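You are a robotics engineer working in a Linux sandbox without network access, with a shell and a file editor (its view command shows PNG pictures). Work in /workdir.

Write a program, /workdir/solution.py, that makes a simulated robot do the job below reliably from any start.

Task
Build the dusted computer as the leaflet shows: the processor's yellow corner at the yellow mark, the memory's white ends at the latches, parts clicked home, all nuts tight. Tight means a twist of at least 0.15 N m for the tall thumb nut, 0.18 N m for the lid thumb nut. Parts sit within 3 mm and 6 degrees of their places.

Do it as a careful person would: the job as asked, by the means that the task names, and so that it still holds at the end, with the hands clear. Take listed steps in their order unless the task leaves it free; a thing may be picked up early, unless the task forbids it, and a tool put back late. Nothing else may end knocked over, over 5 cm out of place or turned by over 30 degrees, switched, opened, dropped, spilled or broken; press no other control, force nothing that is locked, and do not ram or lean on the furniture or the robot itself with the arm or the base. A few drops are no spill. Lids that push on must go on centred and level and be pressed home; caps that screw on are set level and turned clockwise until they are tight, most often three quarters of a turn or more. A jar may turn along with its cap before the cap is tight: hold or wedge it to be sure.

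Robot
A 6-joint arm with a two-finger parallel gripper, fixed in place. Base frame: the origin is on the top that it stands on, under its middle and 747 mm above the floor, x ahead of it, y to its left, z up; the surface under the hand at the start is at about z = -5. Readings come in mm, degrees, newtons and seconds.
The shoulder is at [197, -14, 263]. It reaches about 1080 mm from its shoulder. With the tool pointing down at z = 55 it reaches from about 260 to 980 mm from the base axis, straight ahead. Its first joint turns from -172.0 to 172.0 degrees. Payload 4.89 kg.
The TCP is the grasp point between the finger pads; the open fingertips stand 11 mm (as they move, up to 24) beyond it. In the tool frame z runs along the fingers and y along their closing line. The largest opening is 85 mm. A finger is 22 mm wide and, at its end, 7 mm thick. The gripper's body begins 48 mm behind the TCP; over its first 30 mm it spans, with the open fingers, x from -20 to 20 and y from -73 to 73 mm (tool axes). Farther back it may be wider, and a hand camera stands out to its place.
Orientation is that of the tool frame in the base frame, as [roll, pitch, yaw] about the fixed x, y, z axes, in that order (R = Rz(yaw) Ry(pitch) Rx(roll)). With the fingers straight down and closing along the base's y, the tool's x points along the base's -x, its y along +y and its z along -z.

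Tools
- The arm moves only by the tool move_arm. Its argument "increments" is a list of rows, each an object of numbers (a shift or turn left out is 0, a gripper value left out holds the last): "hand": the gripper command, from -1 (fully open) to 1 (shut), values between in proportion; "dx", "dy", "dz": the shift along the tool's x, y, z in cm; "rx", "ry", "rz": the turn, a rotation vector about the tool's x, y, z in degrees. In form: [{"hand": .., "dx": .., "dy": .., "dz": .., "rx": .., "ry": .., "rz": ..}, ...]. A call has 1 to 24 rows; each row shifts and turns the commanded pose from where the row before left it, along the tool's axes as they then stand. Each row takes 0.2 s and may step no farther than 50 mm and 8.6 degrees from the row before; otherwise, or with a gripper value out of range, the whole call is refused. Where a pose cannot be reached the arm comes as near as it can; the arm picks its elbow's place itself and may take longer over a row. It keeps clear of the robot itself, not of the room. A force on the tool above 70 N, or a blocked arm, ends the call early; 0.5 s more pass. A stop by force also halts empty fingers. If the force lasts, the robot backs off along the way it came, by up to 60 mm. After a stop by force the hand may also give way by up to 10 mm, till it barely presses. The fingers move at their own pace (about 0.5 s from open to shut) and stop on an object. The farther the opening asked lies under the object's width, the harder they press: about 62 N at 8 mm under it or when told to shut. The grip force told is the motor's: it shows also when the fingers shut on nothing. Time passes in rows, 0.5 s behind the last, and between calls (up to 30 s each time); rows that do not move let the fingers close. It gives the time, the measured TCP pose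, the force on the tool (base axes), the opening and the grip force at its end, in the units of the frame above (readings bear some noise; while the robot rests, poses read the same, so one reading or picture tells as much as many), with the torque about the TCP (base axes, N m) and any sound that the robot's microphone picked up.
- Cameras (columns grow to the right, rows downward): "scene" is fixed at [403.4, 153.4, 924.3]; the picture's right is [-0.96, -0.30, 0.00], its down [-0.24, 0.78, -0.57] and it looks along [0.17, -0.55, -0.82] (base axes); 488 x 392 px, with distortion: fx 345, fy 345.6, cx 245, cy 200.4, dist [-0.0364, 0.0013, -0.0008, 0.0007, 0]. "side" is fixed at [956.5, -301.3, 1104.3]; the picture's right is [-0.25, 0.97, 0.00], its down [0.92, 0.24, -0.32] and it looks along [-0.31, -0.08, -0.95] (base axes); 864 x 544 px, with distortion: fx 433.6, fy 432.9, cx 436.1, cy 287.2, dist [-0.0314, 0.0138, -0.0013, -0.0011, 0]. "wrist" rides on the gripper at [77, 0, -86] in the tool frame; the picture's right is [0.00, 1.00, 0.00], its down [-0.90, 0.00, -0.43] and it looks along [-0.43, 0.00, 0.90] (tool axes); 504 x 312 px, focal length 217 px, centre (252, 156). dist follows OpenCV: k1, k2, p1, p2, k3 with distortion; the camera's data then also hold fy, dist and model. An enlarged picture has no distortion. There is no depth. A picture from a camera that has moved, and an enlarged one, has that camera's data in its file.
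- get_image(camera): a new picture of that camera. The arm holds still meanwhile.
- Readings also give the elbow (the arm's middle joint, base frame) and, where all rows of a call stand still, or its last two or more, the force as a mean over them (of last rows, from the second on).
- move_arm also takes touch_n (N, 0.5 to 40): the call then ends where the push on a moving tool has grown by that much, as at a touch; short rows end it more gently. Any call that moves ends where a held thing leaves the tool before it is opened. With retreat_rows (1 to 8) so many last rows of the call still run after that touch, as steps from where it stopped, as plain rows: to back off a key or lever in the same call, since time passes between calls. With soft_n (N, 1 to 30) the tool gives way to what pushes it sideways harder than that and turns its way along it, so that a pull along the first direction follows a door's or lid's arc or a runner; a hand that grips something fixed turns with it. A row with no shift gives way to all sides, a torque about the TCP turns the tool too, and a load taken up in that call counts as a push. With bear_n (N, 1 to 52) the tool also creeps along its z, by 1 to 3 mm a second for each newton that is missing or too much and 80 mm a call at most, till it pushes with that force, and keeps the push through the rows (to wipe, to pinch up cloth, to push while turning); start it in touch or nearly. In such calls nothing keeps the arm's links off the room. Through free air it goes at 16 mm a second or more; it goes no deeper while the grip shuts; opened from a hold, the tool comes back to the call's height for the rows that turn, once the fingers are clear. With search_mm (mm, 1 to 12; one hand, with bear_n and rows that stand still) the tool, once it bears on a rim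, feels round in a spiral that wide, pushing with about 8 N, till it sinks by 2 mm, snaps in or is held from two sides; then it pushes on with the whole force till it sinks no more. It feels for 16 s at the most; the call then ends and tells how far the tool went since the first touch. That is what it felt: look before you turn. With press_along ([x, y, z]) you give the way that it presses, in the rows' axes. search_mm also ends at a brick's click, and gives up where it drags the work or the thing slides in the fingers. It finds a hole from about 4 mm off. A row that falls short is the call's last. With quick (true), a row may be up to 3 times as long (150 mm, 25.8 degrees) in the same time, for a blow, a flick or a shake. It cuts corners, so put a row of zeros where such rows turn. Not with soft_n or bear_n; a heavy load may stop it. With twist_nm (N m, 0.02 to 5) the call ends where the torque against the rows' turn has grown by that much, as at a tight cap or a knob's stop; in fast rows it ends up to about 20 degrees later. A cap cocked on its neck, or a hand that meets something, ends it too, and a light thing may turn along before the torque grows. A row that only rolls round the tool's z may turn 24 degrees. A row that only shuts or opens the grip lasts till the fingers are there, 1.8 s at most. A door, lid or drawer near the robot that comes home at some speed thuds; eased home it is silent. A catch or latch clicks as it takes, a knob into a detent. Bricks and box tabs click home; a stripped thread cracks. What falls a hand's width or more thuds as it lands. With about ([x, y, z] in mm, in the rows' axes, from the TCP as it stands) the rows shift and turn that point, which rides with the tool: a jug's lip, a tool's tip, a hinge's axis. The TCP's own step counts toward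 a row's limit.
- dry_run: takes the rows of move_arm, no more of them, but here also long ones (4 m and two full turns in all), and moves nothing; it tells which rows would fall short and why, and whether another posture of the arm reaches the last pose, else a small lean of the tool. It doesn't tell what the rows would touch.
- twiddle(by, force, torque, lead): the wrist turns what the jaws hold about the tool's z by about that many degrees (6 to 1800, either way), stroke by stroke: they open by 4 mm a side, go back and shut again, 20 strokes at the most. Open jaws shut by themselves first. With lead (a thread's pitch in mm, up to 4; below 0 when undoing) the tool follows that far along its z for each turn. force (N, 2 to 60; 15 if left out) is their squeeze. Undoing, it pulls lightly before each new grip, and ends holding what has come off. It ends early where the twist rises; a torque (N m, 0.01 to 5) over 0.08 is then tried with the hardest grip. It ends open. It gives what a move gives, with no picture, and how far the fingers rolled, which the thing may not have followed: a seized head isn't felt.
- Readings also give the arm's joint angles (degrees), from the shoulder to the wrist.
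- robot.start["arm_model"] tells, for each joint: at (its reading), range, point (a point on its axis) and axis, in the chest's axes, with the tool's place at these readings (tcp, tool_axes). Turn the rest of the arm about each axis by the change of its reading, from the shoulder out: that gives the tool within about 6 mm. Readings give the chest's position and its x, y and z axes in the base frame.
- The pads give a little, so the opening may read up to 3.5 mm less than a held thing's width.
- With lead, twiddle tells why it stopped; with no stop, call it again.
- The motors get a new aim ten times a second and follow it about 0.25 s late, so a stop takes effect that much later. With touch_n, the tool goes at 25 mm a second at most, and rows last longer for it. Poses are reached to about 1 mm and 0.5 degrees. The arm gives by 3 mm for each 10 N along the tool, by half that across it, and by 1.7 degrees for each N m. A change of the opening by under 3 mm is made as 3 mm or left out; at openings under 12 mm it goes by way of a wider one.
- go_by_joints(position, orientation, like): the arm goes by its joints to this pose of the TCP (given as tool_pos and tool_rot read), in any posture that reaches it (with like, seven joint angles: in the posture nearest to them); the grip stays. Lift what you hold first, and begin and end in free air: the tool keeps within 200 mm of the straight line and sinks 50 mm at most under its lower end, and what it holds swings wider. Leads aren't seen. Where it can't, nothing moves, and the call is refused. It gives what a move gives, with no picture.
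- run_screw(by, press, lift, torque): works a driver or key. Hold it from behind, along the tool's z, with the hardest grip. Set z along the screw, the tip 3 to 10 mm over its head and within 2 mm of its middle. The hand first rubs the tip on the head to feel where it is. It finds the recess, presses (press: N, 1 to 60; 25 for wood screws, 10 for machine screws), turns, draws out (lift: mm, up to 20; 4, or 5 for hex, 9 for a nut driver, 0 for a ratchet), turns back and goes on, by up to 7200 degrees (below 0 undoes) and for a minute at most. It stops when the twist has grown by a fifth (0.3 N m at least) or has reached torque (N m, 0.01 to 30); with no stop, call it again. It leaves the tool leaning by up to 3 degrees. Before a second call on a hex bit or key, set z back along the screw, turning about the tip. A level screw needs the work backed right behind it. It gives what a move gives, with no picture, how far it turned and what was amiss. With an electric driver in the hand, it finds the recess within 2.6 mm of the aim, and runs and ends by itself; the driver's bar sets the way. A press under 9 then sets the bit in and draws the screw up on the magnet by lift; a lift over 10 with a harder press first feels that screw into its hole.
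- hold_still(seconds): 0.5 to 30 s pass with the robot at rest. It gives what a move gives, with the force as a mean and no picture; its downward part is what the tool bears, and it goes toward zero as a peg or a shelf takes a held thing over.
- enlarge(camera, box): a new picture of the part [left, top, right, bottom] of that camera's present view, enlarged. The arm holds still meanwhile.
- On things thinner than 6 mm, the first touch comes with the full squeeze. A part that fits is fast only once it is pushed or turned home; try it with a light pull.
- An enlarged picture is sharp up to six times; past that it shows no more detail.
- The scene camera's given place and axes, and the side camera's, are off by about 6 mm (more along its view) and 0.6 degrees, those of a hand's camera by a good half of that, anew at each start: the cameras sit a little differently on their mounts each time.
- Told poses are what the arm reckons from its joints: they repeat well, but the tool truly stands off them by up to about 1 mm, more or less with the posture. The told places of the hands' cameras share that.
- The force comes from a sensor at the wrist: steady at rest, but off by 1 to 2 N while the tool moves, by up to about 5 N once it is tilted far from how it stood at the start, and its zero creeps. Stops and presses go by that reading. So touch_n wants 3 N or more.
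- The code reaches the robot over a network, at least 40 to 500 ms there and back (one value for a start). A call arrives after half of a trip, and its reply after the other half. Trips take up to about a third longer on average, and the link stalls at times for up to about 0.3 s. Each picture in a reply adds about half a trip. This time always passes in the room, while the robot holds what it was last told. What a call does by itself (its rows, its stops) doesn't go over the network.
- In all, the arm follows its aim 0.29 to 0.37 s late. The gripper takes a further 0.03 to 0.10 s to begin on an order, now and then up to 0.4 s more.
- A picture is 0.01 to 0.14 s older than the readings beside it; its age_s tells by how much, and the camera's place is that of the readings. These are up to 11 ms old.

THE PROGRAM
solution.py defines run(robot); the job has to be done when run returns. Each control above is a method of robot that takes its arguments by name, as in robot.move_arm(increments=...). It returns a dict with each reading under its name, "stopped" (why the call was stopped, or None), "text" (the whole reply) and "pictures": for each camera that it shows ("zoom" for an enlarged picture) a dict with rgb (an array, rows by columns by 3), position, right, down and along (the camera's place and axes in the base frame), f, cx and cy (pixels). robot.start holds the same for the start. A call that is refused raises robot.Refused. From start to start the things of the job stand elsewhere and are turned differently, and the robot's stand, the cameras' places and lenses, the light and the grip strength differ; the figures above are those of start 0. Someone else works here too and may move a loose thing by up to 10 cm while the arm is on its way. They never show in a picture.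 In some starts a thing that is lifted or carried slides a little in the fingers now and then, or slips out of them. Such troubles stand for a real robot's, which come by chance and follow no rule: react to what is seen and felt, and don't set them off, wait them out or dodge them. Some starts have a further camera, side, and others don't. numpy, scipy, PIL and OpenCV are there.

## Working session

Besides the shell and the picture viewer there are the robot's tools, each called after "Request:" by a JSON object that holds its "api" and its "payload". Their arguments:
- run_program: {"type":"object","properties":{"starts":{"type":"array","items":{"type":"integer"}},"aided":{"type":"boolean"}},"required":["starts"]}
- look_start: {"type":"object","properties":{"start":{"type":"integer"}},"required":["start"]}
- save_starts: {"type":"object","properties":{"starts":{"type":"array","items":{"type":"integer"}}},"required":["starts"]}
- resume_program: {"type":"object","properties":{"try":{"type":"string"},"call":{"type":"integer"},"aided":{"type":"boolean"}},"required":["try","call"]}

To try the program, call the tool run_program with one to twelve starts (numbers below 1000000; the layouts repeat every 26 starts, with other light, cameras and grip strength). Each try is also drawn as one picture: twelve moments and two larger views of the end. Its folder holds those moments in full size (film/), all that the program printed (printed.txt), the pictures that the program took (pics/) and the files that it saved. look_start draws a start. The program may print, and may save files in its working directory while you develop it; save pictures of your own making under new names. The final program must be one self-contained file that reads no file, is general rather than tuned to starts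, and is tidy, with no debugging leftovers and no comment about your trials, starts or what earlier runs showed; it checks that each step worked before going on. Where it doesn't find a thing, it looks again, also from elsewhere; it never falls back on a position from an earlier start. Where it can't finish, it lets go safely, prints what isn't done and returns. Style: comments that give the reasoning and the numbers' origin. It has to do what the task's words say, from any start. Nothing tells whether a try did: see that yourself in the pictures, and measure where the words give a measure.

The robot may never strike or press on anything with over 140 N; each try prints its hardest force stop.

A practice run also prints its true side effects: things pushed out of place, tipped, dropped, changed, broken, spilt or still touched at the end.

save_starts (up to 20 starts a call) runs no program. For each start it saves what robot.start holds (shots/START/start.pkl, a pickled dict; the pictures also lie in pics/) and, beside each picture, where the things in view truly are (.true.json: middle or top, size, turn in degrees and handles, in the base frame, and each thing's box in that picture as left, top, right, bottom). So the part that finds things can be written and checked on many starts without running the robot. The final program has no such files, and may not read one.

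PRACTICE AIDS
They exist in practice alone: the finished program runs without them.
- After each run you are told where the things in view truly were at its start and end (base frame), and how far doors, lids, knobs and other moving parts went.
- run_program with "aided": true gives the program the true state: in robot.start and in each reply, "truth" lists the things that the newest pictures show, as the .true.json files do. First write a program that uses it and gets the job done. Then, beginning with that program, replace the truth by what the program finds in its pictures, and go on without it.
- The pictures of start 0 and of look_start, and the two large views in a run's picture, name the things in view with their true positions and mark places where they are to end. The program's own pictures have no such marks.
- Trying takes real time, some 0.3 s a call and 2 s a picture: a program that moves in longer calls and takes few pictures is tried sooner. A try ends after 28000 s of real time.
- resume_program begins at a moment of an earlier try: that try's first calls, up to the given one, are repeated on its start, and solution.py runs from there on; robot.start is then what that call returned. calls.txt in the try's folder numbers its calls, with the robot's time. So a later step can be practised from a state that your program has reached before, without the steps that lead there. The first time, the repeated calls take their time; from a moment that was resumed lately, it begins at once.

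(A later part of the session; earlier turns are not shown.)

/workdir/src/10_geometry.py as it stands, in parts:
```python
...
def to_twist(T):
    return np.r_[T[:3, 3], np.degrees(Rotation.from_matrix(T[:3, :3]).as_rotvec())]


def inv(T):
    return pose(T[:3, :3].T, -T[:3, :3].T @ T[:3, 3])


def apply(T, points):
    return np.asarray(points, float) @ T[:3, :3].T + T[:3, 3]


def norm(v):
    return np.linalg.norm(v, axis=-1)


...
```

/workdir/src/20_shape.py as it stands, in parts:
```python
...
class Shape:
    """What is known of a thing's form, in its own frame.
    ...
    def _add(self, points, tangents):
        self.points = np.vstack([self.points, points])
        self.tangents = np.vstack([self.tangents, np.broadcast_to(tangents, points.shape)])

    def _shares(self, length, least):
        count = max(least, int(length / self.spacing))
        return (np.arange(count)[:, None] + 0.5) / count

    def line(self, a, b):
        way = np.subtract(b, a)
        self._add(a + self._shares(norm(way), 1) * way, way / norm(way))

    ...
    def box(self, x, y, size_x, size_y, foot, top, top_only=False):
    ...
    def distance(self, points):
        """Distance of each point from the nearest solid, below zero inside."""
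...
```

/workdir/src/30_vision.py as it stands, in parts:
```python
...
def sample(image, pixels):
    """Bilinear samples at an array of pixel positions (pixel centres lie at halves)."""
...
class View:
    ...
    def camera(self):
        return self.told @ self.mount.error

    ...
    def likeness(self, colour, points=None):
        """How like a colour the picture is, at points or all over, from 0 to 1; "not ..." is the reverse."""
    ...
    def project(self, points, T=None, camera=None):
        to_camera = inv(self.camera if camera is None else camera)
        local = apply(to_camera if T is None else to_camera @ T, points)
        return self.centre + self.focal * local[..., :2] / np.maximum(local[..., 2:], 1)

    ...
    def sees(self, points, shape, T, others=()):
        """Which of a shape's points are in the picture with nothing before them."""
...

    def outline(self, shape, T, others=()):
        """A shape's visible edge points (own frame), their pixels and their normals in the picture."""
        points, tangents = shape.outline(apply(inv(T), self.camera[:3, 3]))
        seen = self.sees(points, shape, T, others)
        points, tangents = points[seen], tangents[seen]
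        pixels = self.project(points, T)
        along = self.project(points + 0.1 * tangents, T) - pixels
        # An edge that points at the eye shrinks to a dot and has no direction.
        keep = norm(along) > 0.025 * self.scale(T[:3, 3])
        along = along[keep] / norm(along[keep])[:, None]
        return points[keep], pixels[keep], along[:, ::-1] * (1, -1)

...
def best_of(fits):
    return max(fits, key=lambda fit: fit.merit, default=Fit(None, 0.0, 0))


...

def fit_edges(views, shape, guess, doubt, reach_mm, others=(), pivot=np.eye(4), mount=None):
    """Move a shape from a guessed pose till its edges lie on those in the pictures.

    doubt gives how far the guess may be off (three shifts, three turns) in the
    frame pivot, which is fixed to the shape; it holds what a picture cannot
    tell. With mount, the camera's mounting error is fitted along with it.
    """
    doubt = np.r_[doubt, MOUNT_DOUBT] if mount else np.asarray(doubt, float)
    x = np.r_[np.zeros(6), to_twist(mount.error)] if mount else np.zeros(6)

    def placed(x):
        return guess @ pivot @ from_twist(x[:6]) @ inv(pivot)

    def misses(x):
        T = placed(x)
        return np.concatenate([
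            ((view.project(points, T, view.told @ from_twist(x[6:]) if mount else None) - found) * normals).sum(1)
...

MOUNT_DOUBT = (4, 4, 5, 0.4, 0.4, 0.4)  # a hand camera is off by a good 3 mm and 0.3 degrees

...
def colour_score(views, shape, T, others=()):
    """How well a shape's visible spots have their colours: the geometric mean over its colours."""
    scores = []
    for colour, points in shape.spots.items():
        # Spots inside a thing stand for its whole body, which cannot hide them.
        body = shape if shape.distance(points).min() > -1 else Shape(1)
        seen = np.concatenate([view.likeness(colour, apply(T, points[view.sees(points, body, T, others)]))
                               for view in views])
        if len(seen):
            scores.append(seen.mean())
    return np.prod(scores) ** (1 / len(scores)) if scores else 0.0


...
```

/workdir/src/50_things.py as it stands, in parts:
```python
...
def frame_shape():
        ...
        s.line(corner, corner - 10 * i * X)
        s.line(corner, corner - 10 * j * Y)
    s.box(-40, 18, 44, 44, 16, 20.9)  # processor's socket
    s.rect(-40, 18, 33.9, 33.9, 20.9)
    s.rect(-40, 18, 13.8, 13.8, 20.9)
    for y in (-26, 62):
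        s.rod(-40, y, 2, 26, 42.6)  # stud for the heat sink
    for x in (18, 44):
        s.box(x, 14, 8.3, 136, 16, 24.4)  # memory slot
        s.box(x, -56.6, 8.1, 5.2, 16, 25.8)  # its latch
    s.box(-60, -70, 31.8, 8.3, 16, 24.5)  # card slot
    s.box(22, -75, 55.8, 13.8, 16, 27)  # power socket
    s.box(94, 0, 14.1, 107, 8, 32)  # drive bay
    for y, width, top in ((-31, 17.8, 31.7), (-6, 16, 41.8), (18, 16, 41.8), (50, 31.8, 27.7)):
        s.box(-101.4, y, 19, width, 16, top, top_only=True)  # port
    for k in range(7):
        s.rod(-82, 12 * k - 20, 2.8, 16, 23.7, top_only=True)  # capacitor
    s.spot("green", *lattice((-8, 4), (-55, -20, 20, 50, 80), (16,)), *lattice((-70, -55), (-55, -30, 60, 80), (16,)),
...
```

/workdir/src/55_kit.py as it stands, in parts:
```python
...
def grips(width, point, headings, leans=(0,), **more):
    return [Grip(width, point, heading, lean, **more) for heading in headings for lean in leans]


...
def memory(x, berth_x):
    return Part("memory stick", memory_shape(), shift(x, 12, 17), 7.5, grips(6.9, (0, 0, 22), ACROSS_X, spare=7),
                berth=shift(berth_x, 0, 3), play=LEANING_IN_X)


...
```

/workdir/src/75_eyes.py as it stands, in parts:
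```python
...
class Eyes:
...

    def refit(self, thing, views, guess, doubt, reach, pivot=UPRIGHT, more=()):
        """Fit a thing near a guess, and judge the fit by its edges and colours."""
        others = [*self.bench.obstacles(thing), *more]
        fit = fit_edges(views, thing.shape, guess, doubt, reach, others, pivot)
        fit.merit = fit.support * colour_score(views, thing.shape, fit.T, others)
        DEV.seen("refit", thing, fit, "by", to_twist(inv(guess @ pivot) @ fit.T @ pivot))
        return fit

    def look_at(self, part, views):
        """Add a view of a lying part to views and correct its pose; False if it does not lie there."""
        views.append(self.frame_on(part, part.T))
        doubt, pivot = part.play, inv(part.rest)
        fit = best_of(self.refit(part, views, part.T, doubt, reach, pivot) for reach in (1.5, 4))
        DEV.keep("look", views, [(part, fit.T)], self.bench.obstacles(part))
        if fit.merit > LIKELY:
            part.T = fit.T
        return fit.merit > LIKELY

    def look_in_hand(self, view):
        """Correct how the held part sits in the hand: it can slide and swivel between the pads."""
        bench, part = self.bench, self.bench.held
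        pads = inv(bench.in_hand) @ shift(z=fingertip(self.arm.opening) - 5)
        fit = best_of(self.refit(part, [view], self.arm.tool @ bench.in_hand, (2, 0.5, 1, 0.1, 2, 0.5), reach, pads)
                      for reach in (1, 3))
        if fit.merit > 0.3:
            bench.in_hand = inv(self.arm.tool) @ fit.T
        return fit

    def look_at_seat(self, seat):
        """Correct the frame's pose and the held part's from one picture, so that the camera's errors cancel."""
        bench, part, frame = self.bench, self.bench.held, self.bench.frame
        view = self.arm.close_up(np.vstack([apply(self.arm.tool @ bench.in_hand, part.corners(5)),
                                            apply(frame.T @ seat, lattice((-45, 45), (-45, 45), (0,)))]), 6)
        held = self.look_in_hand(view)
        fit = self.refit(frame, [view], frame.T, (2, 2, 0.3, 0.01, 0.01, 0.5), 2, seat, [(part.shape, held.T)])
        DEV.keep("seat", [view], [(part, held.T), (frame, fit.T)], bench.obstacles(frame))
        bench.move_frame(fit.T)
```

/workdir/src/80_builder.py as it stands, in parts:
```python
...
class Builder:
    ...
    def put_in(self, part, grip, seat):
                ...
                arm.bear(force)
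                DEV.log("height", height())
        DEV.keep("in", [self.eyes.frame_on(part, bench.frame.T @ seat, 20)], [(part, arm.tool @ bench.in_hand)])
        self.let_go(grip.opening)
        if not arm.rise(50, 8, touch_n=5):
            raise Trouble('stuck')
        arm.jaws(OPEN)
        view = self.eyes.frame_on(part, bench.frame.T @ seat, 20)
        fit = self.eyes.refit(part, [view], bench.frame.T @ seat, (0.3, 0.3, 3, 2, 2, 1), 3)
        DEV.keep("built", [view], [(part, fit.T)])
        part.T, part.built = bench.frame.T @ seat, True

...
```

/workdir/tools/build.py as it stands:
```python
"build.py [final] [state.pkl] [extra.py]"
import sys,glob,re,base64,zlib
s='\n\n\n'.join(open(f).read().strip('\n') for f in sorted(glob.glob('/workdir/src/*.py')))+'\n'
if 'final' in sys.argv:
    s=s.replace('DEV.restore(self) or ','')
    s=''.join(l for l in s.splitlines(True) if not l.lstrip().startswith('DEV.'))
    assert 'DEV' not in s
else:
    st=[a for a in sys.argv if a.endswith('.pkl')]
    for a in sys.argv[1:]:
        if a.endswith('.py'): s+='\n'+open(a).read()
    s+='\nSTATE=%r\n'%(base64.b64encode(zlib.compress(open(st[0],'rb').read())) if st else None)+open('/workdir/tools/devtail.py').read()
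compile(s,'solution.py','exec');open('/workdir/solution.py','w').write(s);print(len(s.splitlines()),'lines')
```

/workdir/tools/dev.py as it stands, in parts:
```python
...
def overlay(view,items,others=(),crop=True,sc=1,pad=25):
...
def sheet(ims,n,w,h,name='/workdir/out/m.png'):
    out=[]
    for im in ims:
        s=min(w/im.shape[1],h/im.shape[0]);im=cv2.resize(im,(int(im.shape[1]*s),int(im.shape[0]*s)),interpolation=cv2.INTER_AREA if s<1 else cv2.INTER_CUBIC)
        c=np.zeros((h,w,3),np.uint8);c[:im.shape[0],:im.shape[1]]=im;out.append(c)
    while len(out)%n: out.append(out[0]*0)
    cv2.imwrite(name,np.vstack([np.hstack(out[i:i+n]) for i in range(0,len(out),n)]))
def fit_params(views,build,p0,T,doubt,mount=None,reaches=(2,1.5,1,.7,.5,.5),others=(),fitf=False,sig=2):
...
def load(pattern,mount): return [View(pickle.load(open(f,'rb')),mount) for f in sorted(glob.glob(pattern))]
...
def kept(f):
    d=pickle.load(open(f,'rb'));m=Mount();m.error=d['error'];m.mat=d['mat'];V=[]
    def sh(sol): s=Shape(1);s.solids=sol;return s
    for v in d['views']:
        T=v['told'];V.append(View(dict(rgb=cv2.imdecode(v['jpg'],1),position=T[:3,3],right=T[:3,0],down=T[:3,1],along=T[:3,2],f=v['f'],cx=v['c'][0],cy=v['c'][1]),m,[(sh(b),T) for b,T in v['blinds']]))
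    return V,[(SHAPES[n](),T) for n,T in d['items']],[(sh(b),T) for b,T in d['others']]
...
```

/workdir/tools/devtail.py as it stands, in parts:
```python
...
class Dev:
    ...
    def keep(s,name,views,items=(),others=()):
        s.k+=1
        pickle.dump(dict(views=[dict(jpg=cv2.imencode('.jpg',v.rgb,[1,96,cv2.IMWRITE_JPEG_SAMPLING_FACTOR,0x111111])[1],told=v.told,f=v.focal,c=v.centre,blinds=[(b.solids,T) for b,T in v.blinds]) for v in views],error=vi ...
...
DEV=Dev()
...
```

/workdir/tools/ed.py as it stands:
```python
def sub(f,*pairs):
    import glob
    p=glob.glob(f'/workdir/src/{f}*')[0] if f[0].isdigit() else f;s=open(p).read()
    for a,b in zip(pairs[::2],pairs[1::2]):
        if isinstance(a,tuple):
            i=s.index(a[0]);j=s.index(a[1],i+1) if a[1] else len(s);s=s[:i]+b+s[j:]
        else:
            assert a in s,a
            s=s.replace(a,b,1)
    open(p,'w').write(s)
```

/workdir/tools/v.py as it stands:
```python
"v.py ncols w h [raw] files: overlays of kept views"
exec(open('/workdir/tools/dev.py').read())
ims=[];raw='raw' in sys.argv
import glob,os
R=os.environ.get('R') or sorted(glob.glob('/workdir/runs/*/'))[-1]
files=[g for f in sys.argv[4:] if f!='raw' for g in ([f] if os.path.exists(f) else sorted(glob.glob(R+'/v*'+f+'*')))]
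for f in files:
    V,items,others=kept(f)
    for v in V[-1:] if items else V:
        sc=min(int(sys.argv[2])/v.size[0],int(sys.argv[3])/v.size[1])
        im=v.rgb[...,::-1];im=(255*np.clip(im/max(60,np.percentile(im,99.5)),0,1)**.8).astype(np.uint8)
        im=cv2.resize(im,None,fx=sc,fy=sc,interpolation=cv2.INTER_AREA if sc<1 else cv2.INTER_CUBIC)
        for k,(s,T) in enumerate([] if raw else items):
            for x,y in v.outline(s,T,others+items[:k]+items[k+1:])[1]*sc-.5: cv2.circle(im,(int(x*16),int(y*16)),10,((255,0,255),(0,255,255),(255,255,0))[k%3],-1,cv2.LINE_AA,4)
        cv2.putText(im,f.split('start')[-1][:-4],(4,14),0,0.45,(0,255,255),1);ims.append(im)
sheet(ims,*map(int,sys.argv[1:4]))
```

```bash
cd /workdir && cat > /tmp/a.py <<'E'
exec(open('/workdir/tools/dev.py').read())
V,items,others=kept('runs/014_start0/v0471_look.pkl');v=V[0];s,T=items[0]
for c,p in s.spots.items():
    p=p[v.sees(p,s,T,others)];print(c,v.likeness(c,apply(T,p)),sample(v.hues,v.project(p,T))[:,:3].tolist())
im=overlay(v,items,others,sc=4,pad=60);h=im.shape[0]//3
sheet([im[:h],im[h:2*h],im[2*h:]],3,400,650)
E
python3 /tmp/a.py | sed 's/\([0-9]\.[0-9][0-9]\)[0-9]*/\1/g'
```

```text
red [1.   1.   1.   1.   1.   1.   0.   0.   0.93] [[0.89, -0.28, -0.85], [0.95, -0.30, -0.90], [0.85, -0.25, -0.91], [0.76, -0.22, -0.89], [0.77, -0.20, -0.92], [0.74, -0.20, -0.90], [0.19, 0.00, -1.06], [0.19, -0.01, -0.43], [0.42, -0.09, -0.63]]
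pale [1. 1. 0.] [[-0.03, 0.00, 0.17], [-0.03, 0.00, 0.17], [-0.02, -0.00, -0.77]]
```

View /workdir/out/m.png

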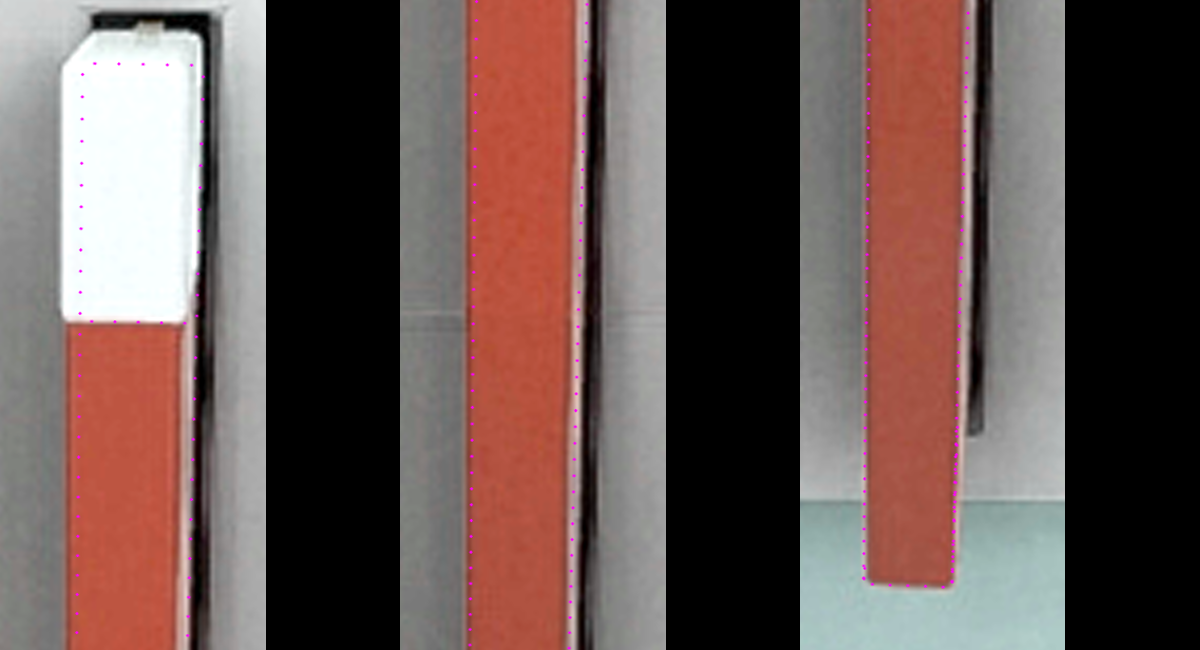

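```bash
cd /workdir && python3 - <<'E'
exec(open('tools/ed.py').read())
sub('30','others=(), pivot=np.eye(4), mount=None):','others=(), pivot=np.eye(4), mount=None, start=np.zeros(6)):',
'x = np.r_[np.zeros(6), to_twist(mount.error)] if mount else np.zeros(6)','x = np.r_[start, to_twist(mount.error)] if mount else start',
'''MOUNT_DOUBT = (''','''def fit_closely(views, shape, guess, doubt, reach_mm, others, pivot):
    """A fit that is tried from several sides, since a single one can be caught by a neighbouring edge."""
    def best(starts):
        fits = [fit_edges(views, shape, guess, doubt, reach, others, pivot, start=start) for start, reach in starts]
        return max(fits, key=lambda fit: fit.support)

    fit = best((np.zeros(6), reach) for reach in (reach_mm / 3, reach_mm))
    found = to_twist(inv(guess @ pivot) @ fit.T @ pivot)
    # Nudges that move the farthest edges by a millimetre, in each way that is in doubt by about that much.
    sizes = np.repeat([1, np.degrees(1 / norm(apply(inv(pivot), shape.points)).max())], 3)
    nudges = np.diag(sizes)[2 * np.array(doubt) > sizes]
    return best((found + nudge, 0.8) for nudge in (0, *nudges, *-nudges))


MOUNT_DOUBT = (''',
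('        # Spots inside a thing stand for','        if len(seen):'),'''        seen = np.concatenate([view.likeness(colour, apply(T, points[view.faces(points, shape, T, others)]))
                               for view in views])
''',
'''    def outline(self, shape, T, others=()):''','''    def faces(self, spots, shape, T, others=()):
        """Which of a shape's spots show their colour: those seen at more than a grazing 12 degrees."""
        if shape.distance(spots).min() < -1:  # spots inside a thing stand for its whole body
            return self.sees(spots, Shape(1), T, others)
        sight = apply(inv(T), self.camera[:3, 3]) - spots
        return self.sees(spots, shape, T, others) & (shape.distance(spots + 3 * sight / norm(sight)[:, None]) > 0.6)

    def outline(self, shape, T, others=()):''')
sub('75','fit = fit_edges(views, thing.shape, guess, doubt, reach, others, pivot)','fit = fit_closely(views, thing.shape, guess, doubt, reach, others, pivot)',
('        doubt, pivot = part.play','        DEV.keep("look"'),'        fit = self.refit(part, views, part.T, part.play, 4, inv(part.rest))\n',
('        fit = best_of(self.refit(part, [view]','        if fit.merit > 0.3'),'        fit = self.refit(part, [view], self.arm.tool @ bench.in_hand, (2, 0.4, 1, 0.1, 2, 0.3), 3, pads)\n',
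'if fit.merit > 0.3:','if fit.support > 0.6:')
E
python3 tools/build.py runs/013_start0/state0464.pkl
```

```text
1617 lines
```

Request:
{"api": "resume_program", "payload": {"try": "013_start0", "call": 464, "aided": true}}

```text
start 0: the program ran to its end; ended at 1008 s after 119 calls; force stops 0; side effects: none; picture: runs/015_start0/film.png
truly, at the start (base frame, mm): computer frame middle [602.0, -449.0, 47.0], turned 127.0 degrees; processor middle [290.0, -174.0, 22.0], turned 133.0 degrees; heat sink middle [782.0, -345.0, 10.0], turned -52.0 degrees; window lid middle [843.0, -692.0, 9.0], turned 127.0 degrees; tall thumb nut middle [547.0, -182.0, 6.0], turned -175.0 degrees; tall thumb nut middle [598.0, -137.0, 6.0], turned 117.0 degrees; cooling fan middle [913.0, -514.0, 2.0], turned -162.0 degrees; memory stick middle [451.0, -289.0, 15.0], turned 133.0 degrees; memory stick middle [424.0, -259.0, 15.0], turned 133.0 degrees; network card middle [359.0, -190.0, 23.0], turned 43.0 degrees; power module middle [522.0, -114.0, 1.0], turned 109.0 degrees; solid state drive middle [394.0, -227.0, 33.0], turned 133.0 degrees; lid thumb nut middle [500.0, -36.0, 3.0], turned 118.0 degrees; lid thumb nut middle [450.0, -83.0, 3.0], turned -10.0 degrees; leaflet middle [374.0, -582.0, 128.0], turned 138.0 degrees; parts holder middle [380.0, -213.0, 8.0], turned 133.0 degrees
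truly, at the end (base frame, mm): computer frame middle [601.0, -448.0, 47.0], turned 127.0 degrees; heat sink middle [611.0, -490.0, 36.0], turned -54.0 degrees; window lid middle [843.0, -692.0, 9.0], turned 127.0 degrees; tall thumb nut middle [576.0, -517.0, 43.0], turned -111.0 degrees; tall thumb nut middle [646.0, -464.0, 42.0], turned -129.0 degrees; cooling fan middle [612.0, -490.0, 52.0], turned 127.0 degrees; memory stick middle [581.0, -443.0, 34.0], turned 127.0 degrees; memory stick middle [563.0, -419.0, 34.0], turned 127.0 degrees; network card middle [357.0, -188.0, 23.0], turned 43.0 degrees; power module middle [522.0, -114.0, 1.0], turned 109.0 degrees; solid state drive middle [392.0, -225.0, 33.0], turned 133.0 degrees; lid thumb nut middle [500.0, -36.0, 3.0], turned 118.0 degrees; lid thumb nut middle [450.0, -83.0, 3.0], turned -10.0 degrees; parts holder middle [379.0, -211.0, 8.0], turned 133.0 degrees; leaflet middle [374.0, -582.0, 128.0], turned 138.0 degrees
Traceback (most recent call last):
  File "solution.py", line 1615, in run
    try: _run(DEV.wrap(robot))
         ~~~~^^^^^^^^^^^^^^^^^
  File "solution.py", line 1555, in run
    Builder(robot).work()
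    ~~~~~~~~~~~~~~~~~~~^^
  File "solution.py", line 1551, in work
    self.build(part)
    ~~~~~~~~~~^^^^^^
  File "solution.py", line 1538, in build
    self.grasp(part, grip)
    ~~~~~~~~~~^^^^^^^^^^^^
  File "solution.py", line 1436, in grasp
    raise Trouble("not there")
<run_path>.Trouble: not there
```

```bash
cd /workdir && bash tools/lg "memory stick" 42
```

```text
466 ===== memory stick real 1
466 way 0 <0 0 46.7|180.0 0 -90.0> <18.0 12.0 17.0|0 0 0>
467   . move_ 23 t873 <217.4 25.2 120.4|-179.7 -0.1 -83.7> F [0.3 -0.1 0.2] w 85.2 0
468   . move_ 1 t874 <217.4 25.2 120.4|-179.7 -0.1 -83.6> F [0.2 -0.1 0.1] w 85.2 0.1
471 refit memory stick <451.3 -288.0 -2.0|0 1.1 132.9> sup 0.95 255 merit 0.95 err [0.04 1.26 0.01] by [-0.17 -0.12 -0.01 0 1.05 -0.02]
472   . move_ 1 t878 <217.4 25.2 120.3|-179.7 -0.1 -83.6> F [0.4 -0.2 0.2] w 13.6 0
473   . move_ 5 touch_n=6 t881 <218.1 24.8 73.0|-179.7 -0.1 -83.6> F [0.6 0.1 0.7] w 13.6 0
476 refit memory stick <451.1 -288.0 -2.0|0 1.0 132.9> sup 0.88 508 merit 0.88 err [-0.09 1.21 0] by [0.07 0.13 0 0 -0.05 0.04]
477   . move_ 3 t884 <218.2 24.7 72.5|180.0 0 -83.9> F [0.3 0 0.4] w 13.6 0
478   . move_ 3 t886 <217.5 25.1 72.3|180.0 0 -83.9> F [0.2 0.2 0] w 13.6 0
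479   . move_ 6 touch_n=5 t888 <217.7 24.8 50.2|180.0 0 -83.9> F [0.2 -0.2 0.2] w 13.6 0
483   . move_ 1 t891 <217.4 24.8 50.2|179.9 0 -83.8> F [1.1 -0.8 0.1] w 7.2 61.3
486 refit memory stick <451.6 -287.5 -1.1|-0.5 0 132.8> sup 0.88 128 merit 0.81 err [0.53 1.36 0.88] by [0.66 0.31 -0.85 0 0.6 0.16]
487   . move_ 5 t894 <218.0 23.7 28.5|-0.6 -0.1 5.9> F [0.3 0 -0.5] w 6.8 61.9
488   . move_ 12 t898 <17.9 12.1 54.3|0.3 0.1 0.1> F [0 0 -0.3] w 6.8 61.6
492 refit memory stick <580.9 -440.0 50.9|-0.9 0.1 126.9> sup 0.92 143 merit 0.91 err [0.64 0.87 1.92] by [-0.01 -0.02 -1.54 -0.02 1.24 -0.02]
492 refit frame <601.0 -447.6 -5.2|0 0 126.7> sup 0.96 162 merit 0.74 err [-0.03 0.4 -0.21] by [0.19 0.16 -0.12 0 0 0.01]
493   . move_ 6 touch_n=4 t902 <18.0 11.4 28.5|0 -0.3 0.1> F [0.2 0 -0.3] w 6.8 61.6
500 refit memory stick <580.8 -439.8 23.6|-0.3 -0.3 126.9> sup 0.92 146 merit 0.89 err [0.75 1.06 2.63] by [0.11 0.03 -0.32 -0.02 0.35 -0.01]
500 refit frame <600.9 -447.6 -5.2|0 0 126.8> sup 0.92 291 merit 0.6 err [-0.13 0.36 -0.15] by [0.03 0.11 0.06 0 0 0]
501   . move_ 3 t908 <17.9 9.9 28.5|-0.3 0 -0.1> F [2.9 2.5 2.9] w 6.8 60.7
502   . move_ 3 t909 <18.2 13.9 26.3|0.1 -0.2 0> F [0.4 -0.3 -0.2] w 6.8 61.5
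503   . move_ 3 t911 <18.1 11.8 27.7|0.1 -0.2 0> F [0.2 -0.6 0.1] w 6.8 60.8
504   . move_ 14 touch_n=3.5 t913 <18.1 11.8 24.4|0.1 -0.2 0> F [0.3 -0.3 0.8] w 6.8 61.3 stopped in row 7: TOUCH
504 height 7.36
505   . move_ 4 bear_n=10 press_along=[0.04 0 1.0] t915 <18.0 11.8 24.3|0.2 -0.3 0> F [-1.6 2.3 9.2] w 6.8 61.4
505 height 7.26
506   . move_ 4 bear_n=20 press_along=[0.04 0 1.0] t917 <17.7 11.9 24.3|0.2 -0.3 0> F [-1.7 5.0 18.2] w 6.8 61.4
506 height 7.26
507   . move_ 4 bear_n=30 press_along=[0.04 0 1.0] t918 <17.3 11.9 24.5|0.3 -0.4 0> F [-3.1 7.4 29.1] w 7.2 61.0
507 height 7.46
508   . move_ 4 bear_n=45 press_along=[0.04 0.01 1.0] t920 <16.7 11.7 24.2|0.3 -0.3 0> F [-5.8 8.7 44.1] w 7.2 61.8
508 height 7.16
512   . move_ 5 t924 <17.1 11.7 24.2|0.1 0.3 0> F [-0.3 3.3 17.4] w 6.8 61.2
513   . move_ 2 t925 <17.1 11.7 24.2|-0.1 0.2 0> F [1.2 2.7 6.9] w 6.8 61.3
514   . move_ 1 t926 <17.2 12.0 24.1|-0.1 0.3 0> F [1.4 0.9 2.9] w 6.8 61.6
515   . move_ 1 t928 <17.7 12.2 67.1|179.5 2.3 -89.9> F [0.5 -0.1 0] w 14.0 0
516   . move_ 7 touch_n=5 t930 <18.0 12.4 117.1|179.5 2.2 -89.9> F [0 0.1 -0.4] w 14.0 0.1
517   . move_ 1 t932 <18.0 12.4 117.2|179.5 2.3 -89.9> F [0.1 0.1 -0.2] w 85.2 0.1
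520 refit memory stick <580.5 -440.3 13.9|0.2 0.2 126.8> sup 0.42 255 merit 0.31 err [-0.52 2.75 -3.07] by [0.07 -0.03 2.08 0.18 0.18 0.07]
520 ===== memory stick real 59
520 way 25.38 <0 0 46.7|180.0 0 -90.0> <44.0 12.0 17.0|0 0 0>
```

```bash
cd /workdir && ls $(bash tools/l) | tr '\n' ' '; python3 tools/v.py 3 620 700 0500 0520 057[0-9]_built
```

```text
calls.txt film film.png log.txt pics printed.txt solution.py state0466.pkl state0520.pkl state0578.pkl v0471_look.pkl v0476_look.pkl v0482_before.pkl v0486_gripped.pkl v0492_seat.pkl v0500_seat.pkl v0511_in.pkl v0520_built.pkl v0525_look.pkl v0530_look.pkl v0535_before.pkl v0539_gripped.pkl v0545_seat.pkl v0553_seat.pkl v0569_in.pkl v0578_built.pkl v0583_look.pkl 
```

View /workdir/out/m.png

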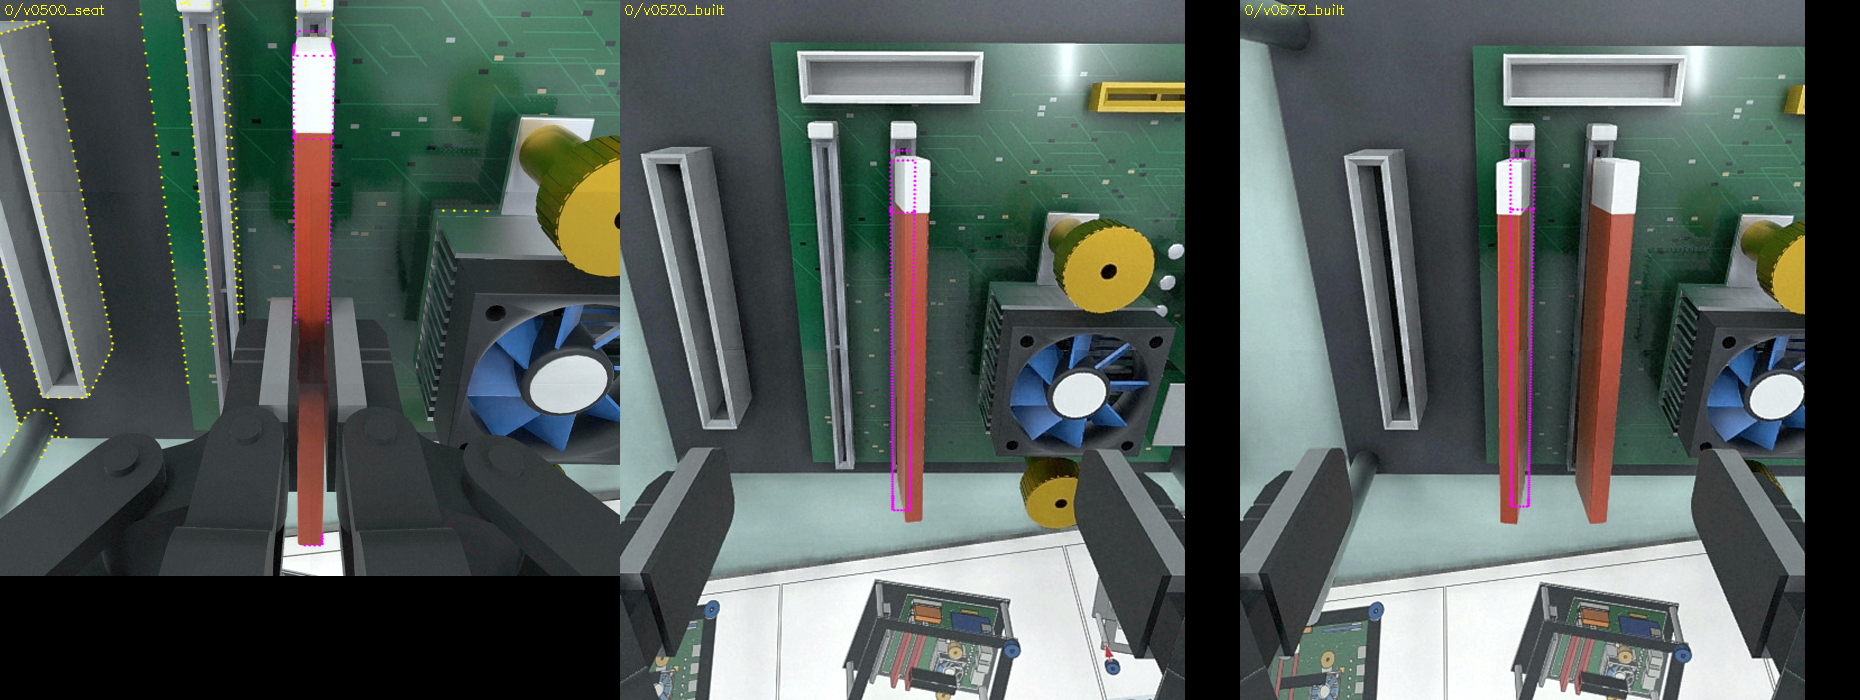

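```bash
cd /workdir && cat >> tools/dev.py <<'E'

def ortho(v,T,x0,x1,y0,y1,z,sc=20,tick=2,plane='xy'):
    "rectified picture of plane z (or plane xz at y=z, yz at x=z) in frame T, with grid ticks"
    xs=np.arange(x0,x1,1/sc);ys=np.arange(y1,y0,-1/sc);gx,gy=np.meshgrid(xs,ys);gz=gx*0+z
    P=np.dstack({'xy':[gx,gy,gz],'xz':[gx,gz,gy],'yz':[gz,gx,gy],'yx':[gy,gx,gz]}[plane])
    px=(v.project(P,T)-.5).astype(np.float32);im=cv2.remap(v.rgb[...,::-1],px,None,cv2.INTER_CUBIC)
    im=(255*np.clip(im/max(60,np.percentile(im,99.5)),0,1)**.7).astype(np.uint8)
    for x in range(int(np.ceil(x0/tick))*tick,int(x1),tick):
        u=int((x-x0)*sc);im[::6,u]=(0,255,255);cv2.putText(im,str(x),(u+1,10),0,.35,(255,0,255),1)
    for y in range(int(np.floor(y1/tick))*tick,int(y0),-tick):
        u=int((y1-y)*sc);im[u,::6]=(0,255,255);cv2.putText(im,str(y),(1,u-1),0,.35,(255,0,255),1)
    return im
E
cat > /tmp/a.py <<'E'
exec(open('/workdir/tools/dev.py').read())
ims=[]
st=pickle.load(open('runs/015_start0/state0520.pkl','rb'));F=st['T'][0];fs=frame_shape()
for f in ['runs/013_start0/'+x.split('/')[-1] for x in sorted(glob.glob('runs/013_start0/v*built*'))]+['runs/015_start0/v0520_built.pkl','runs/015_start0/v0500_seat.pkl']:
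    v=kept(f)[0][0];fit=fit_edges([v],fs,F,(2,2,.3,.01,.01,.5),2);print(f,fit.support)
    ims.append(np.vstack([ortho(v,fit.T,-64,-44,38,50,24.4,18,plane='yx'),ortho(v,fit.T,16,36,38,50,22,18,plane='yx'),ortho(v,fit.T,68,88,38,50,24.4,18,plane='yx')]))
sheet(ims,5,360,650)
E
python3 /tmp/a.py
```

```text
runs/013_start0/v0279_built.pkl 0.7081081081081081
runs/013_start0/v0374_built.pkl 0.6949891067538126
runs/013_start0/v0464_built.pkl 0.764774044032445
runs/015_start0/v0520_built.pkl 0.693609022556391
runs/015_start0/v0500_seat.pkl 0.6408450704225352
```

View /workdir/out/m.png

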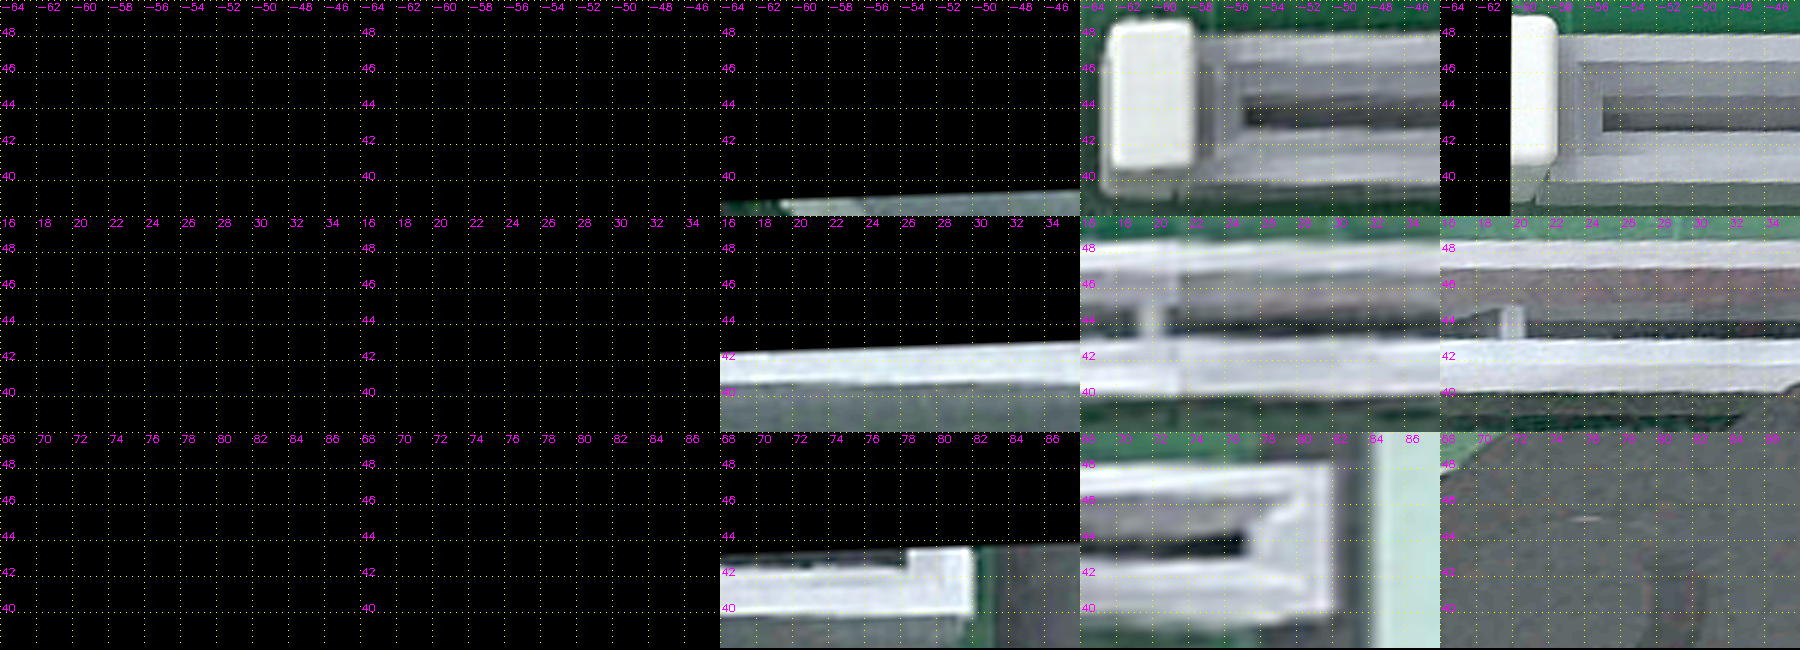

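```bash
cd /workdir && python3 -c "
import cv2
im=cv2.imread('runs/015_start0/film.png');print(im.shape)
cv2.imwrite('out/m.png',im[-im.shape[0]*2//5:])"; ls runs/015_start0/film; python3 -c "
import json;d=json.load(open('shots/0/pics/000_side.true.json'));print(d.keys());print([t for t in d['things'] if 'card' in t['name'] or 'frame' in t['name']])"
```

```text
(1000, 1280, 3)
00_865s.png
01_865s.png
02_911s.png
03_911s.png
04_911s.png
05_911s.png
06_959s.png
07_959s.png
08_959s.png
09_959s.png
10_1008s.png
11_1008s.png
dict_keys(['time_s', 'things'])
[{'name': 'computer frame', 'centre': [602.0, -449.0, 47.0], 'size': [260.0, 200.0, 104.0], 'yaw': 127.0, 'tilt': 0, 'foot_top_z': [-5.0, 99.0], 'box': [354, 225, 474, 338]}, {'name': 'network card', 'centre': [359.0, -190.0, 23.0], 'size': [70.0, 12.0, 50.0], 'yaw': 43.0, 'tilt': 3, 'foot_top_z': [-2.0, 48.0], 'box': [518, 211, 537, 238]}]
```

View /workdir/out/m.png

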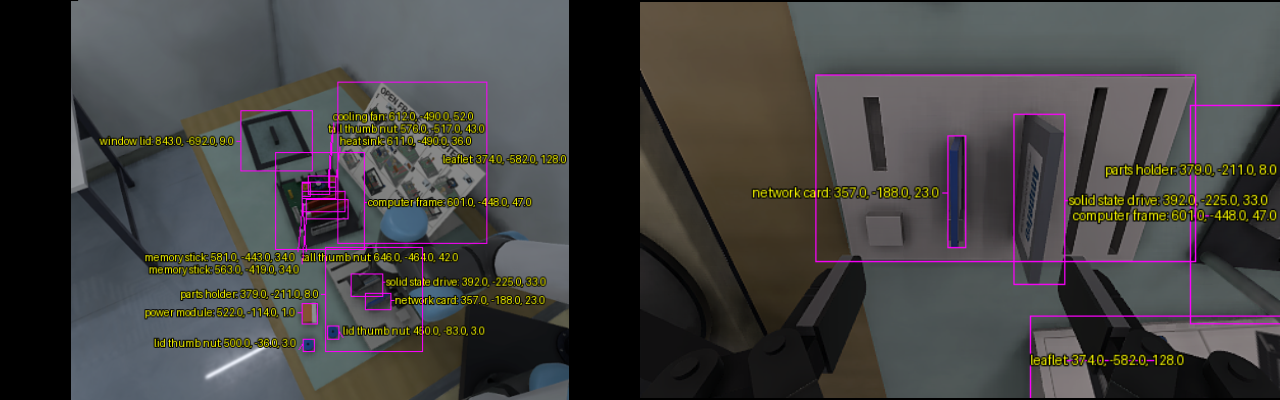

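```bash
cd /workdir && bash tools/lg "^520 way" 14; bash tools/lg "^578 way" 6; python3 tools/v.py 3 500 700 0530 0535 0583
```

```text
520 way 25.38 <0 0 46.7|180.0 0 -90.0> <44.0 12.0 17.0|0 0 0>
521   . move_ 6 t936 <257.6 28.7 120.1|179.9 0.2 -83.8> F [0.4 -0.1 0.1] w 85.2 0
522   . move_ 1 t937 <257.4 28.7 119.9|-179.9 0.2 -83.8> F [0.1 -0.3 0.1] w 85.2 0
525 refit memory stick <423.3 -258.2 -2.0|0 0.4 132.9> sup 0.96 245 merit 0.96 err [-0.76 0.91 0.01] by [0.66 0.06 -0.01 0 0.43 -0.03]
526   . move_ 1 t940 <257.5 28.7 119.9|-179.9 0.2 -83.8> F [0.4 -0.1 0] w 14.0 0
527   . move_ 5 touch_n=6 t943 <258.4 28.9 71.7|-179.9 0.2 -83.8> F [0.4 0.5 0.2] w 14.0 0.1
530 refit memory stick <423.0 -257.7 -2.0|0 -0.6 132.9> sup 0.89 498 merit 0.89 err [-0.9 1.17 0] by [0.6 -0.07 -0.01 0 -1.04 0.05]
531   . move_ 3 t947 <258.5 28.9 71.9|-179.9 0.2 -84.0> F [0.4 0.1 0.1] w 14.0 0
532   . move_ 6 touch_n=5 t949 <259.1 28.8 50.0|-179.9 0.2 -84.0> F [0.7 0.1 0.4] w 14.0 0.1
536   . move_ 1 t952 <259.0 28.7 50.2|180.0 0.2 -84.0> F [1.1 -0.2 0.8] w 6.8 61.2
539 refit memory stick <422.8 -256.9 -1.4|-0.3 -0.1 132.6> sup 0.84 121 merit 0.78 err [-0.25 1.04 0.58] by [0.47 -0.36 -0.32 0 0.33 0.29]
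540   . move_ 5 t955 <259.9 28.8 27.6|-0.3 -0.1 5.9> F [0.3 -0.1 -0.4] w 6.8 61.0
541   . move_ 13 t959 <43.3 11.6 54.3|0 0 0.2> F [0.3 0.2 -0.2] w 6.8 61.1
545 refit memory stick <565.8 -419.1 50.8|-1.0 -0.1 126.9> sup 0.94 135 merit 0.89 err [0.6 0.75 1.85] by [0.52 -0.02 -1.48 0 1.0 -0.08]
578 way 0 <0 0 59.7|180.0 0 0> <-60.0 -70.0 17.0|0 0 0>
579   . move_ 8 t1005 <351.3 39.0 130.7|179.9 0.2 -84.0> F [0.7 0.1 0.3] w 85.2 0.1
580   . move_ 1 t1007 <351.2 39.0 130.6|-179.9 0.2 -84.0> F [0.9 0.1 0.4] w 85.2 0.1
583 refit network card <356.9 -187.2 -2.0|2.2 0 42.9> sup 0.44 289 merit 0.02 err [0.51 0.04 -0.01] by [-0.5 3.88 0 2.23 0 0.01]
583 Traceback (most recent call last):
<run_path>.Trouble: not there
```

View /workdir/out/m.png

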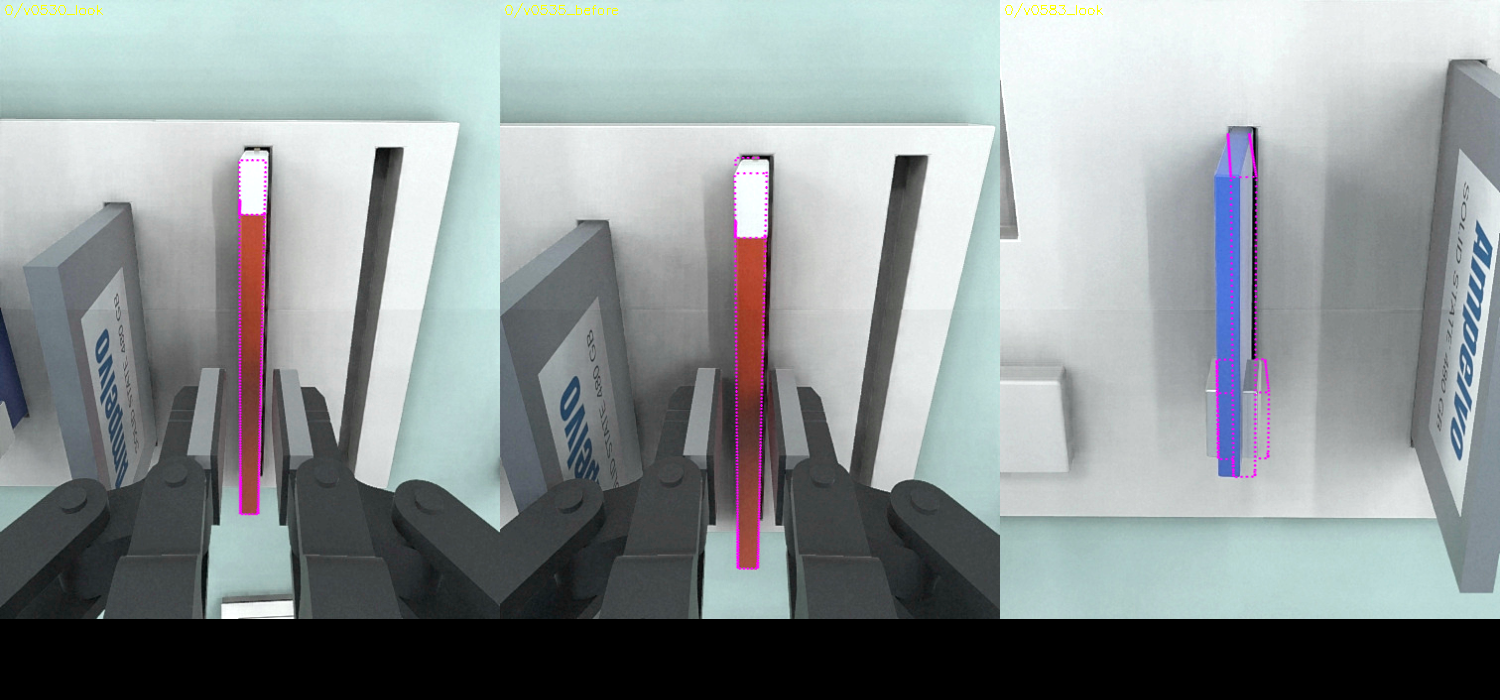

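```bash
cd /workdir && python3 - <<'E'
exec(open('tools/ed.py').read())
sub('20','''        self._add(a + self._shares(norm(way), 1) * way, way / norm(way))''','''        # Short edges get their points closer, since they alone tell how far a long thing has slid.
        self._add(a + self._shares(norm(way), int(np.clip(norm(way), 1, 6))) * way, way / norm(way))''')
sub('30',('def fit_closely','MOUNT_DOUBT = ('),'''def fit_closely(views, shape, guess, doubt, others, pivot):
    """A fit that is begun from several sides, since a single one can be caught by a neighbouring edge."""
    def best(starts, reach):
        fits = [fit_edges(views, shape, guess, doubt, reach, others, pivot, start=start) for start in starts]
        for fit in fits:
            fit.merit = fit.support * colour_score(views, shape, fit.T, others)
        return max(fits, key=lambda fit: fit.merit + fit.support)

    # The shifts and turns that move the farthest edges by a millimetre.
    sizes = np.repeat([1, np.degrees(1 / norm(apply(inv(pivot), shape.points)).max())], 3)
    found = np.zeros(6)
    for nudge, reach in ((3.5, 2), (1, 0.8)):
        steps = nudge * np.diag(sizes)[2 * np.array(doubt) > nudge * sizes]
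        fit = best([found, *(found + steps), *(found - steps)], reach)
        found = to_twist(inv(guess @ pivot) @ fit.T @ pivot)
    return fit


''')
sub('75','def refit(self, thing, views, guess, doubt, reach, pivot','def refit(self, thing, views, guess, doubt, pivot',
'guess, doubt, reach, others, pivot)\n        fit.merit = fit.support * colour_score(views, thing.shape, fit.T, others)\n','guess, doubt, others, pivot)\n',
'part.play, 4, inv','part.play, inv','0.3), 3, pads)','0.3), pads)','0.5), 2, seat,','0.5), seat,')
sub('80','(0.3, 0.3, 3, 2, 2, 1), 3)','(0.3, 0.3, 3, 2, 2, 1))')
sub('50','s.box(x, 14, 8.3, 136, 16, 24.4)','s.box(x, 12, 8.2, 139.8, 16, 24.4)','s.box(x, -56.6, 8.1, 5.2, 16, 25.8)','s.box(x, -60.3, 7.9, 4.7, 16, 29)')
E
cat > /tmp/a.py <<'E'
exec(open('/workdir/tools/dev.py').read())
R='runs/015_start0/'
def b(w=6.9,wc=7.3,e=-52.5,a=-66.5,c=66.5,f=8):
    s=Shape(3);s.box(0,(e+c)/2,w,c-e,f,34);s.box(0,(e+a)/2,wc,e-a,f,34.1);return s
ims=[]
for n in('0486_gripped','0492_seat','0500_seat','0539_gripped','0545_seat','0553_seat'):
    V,items,others=kept(R+f'v{n}.pkl');v=V[0];tool=v.blinds[0][1]
    G=memory(0,0).grips[0].T.copy();G[2,3]=47.2
    s,P=fit_params(V,b,dict(w=6.9,wc=7.3,e=-52.5,f=8),tool@inv(G),(.5,2,.01,.05,.1,.5),others=others if 'grip' in n else (),reaches=(2,1.5,1,.7,.5,.4,.3))
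    print(to_twist(G@inv(tool)@P));ims.append(overlay(v,[(s,P)],sc=2))
sheet([im[:len(im)//3] for im in ims],6,300,600)
E
python3 /tmp/a.py | grep -v ^pose
```

```text
w=7.04, wc=7.00, e=-52.34, f=9.48
[-0.07  0.26 -0.    0.   -0.   -0.17]
w=7.12, wc=7.30, e=-52.80, f=10.26
[-0.01  0.21 -0.    0.01  0.   -0.06]
w=7.13, wc=7.02, e=-52.50, f=10.21
[-0.02  0.22 -0.   -0.   -0.   -0.12]
w=7.48, wc=7.30, e=-52.50, f=8.77
[ 0.49 -0.04 -0.   -0.    0.01  0.37]
w=7.14, wc=7.30, e=-51.40, f=9.92
[-0.   -0.03 -0.   -0.    0.   -0.07]
w=7.14, wc=7.30, e=-52.50, f=9.70
[-0.   -0.04 -0.   -0.    0.   -0.1 ]
```

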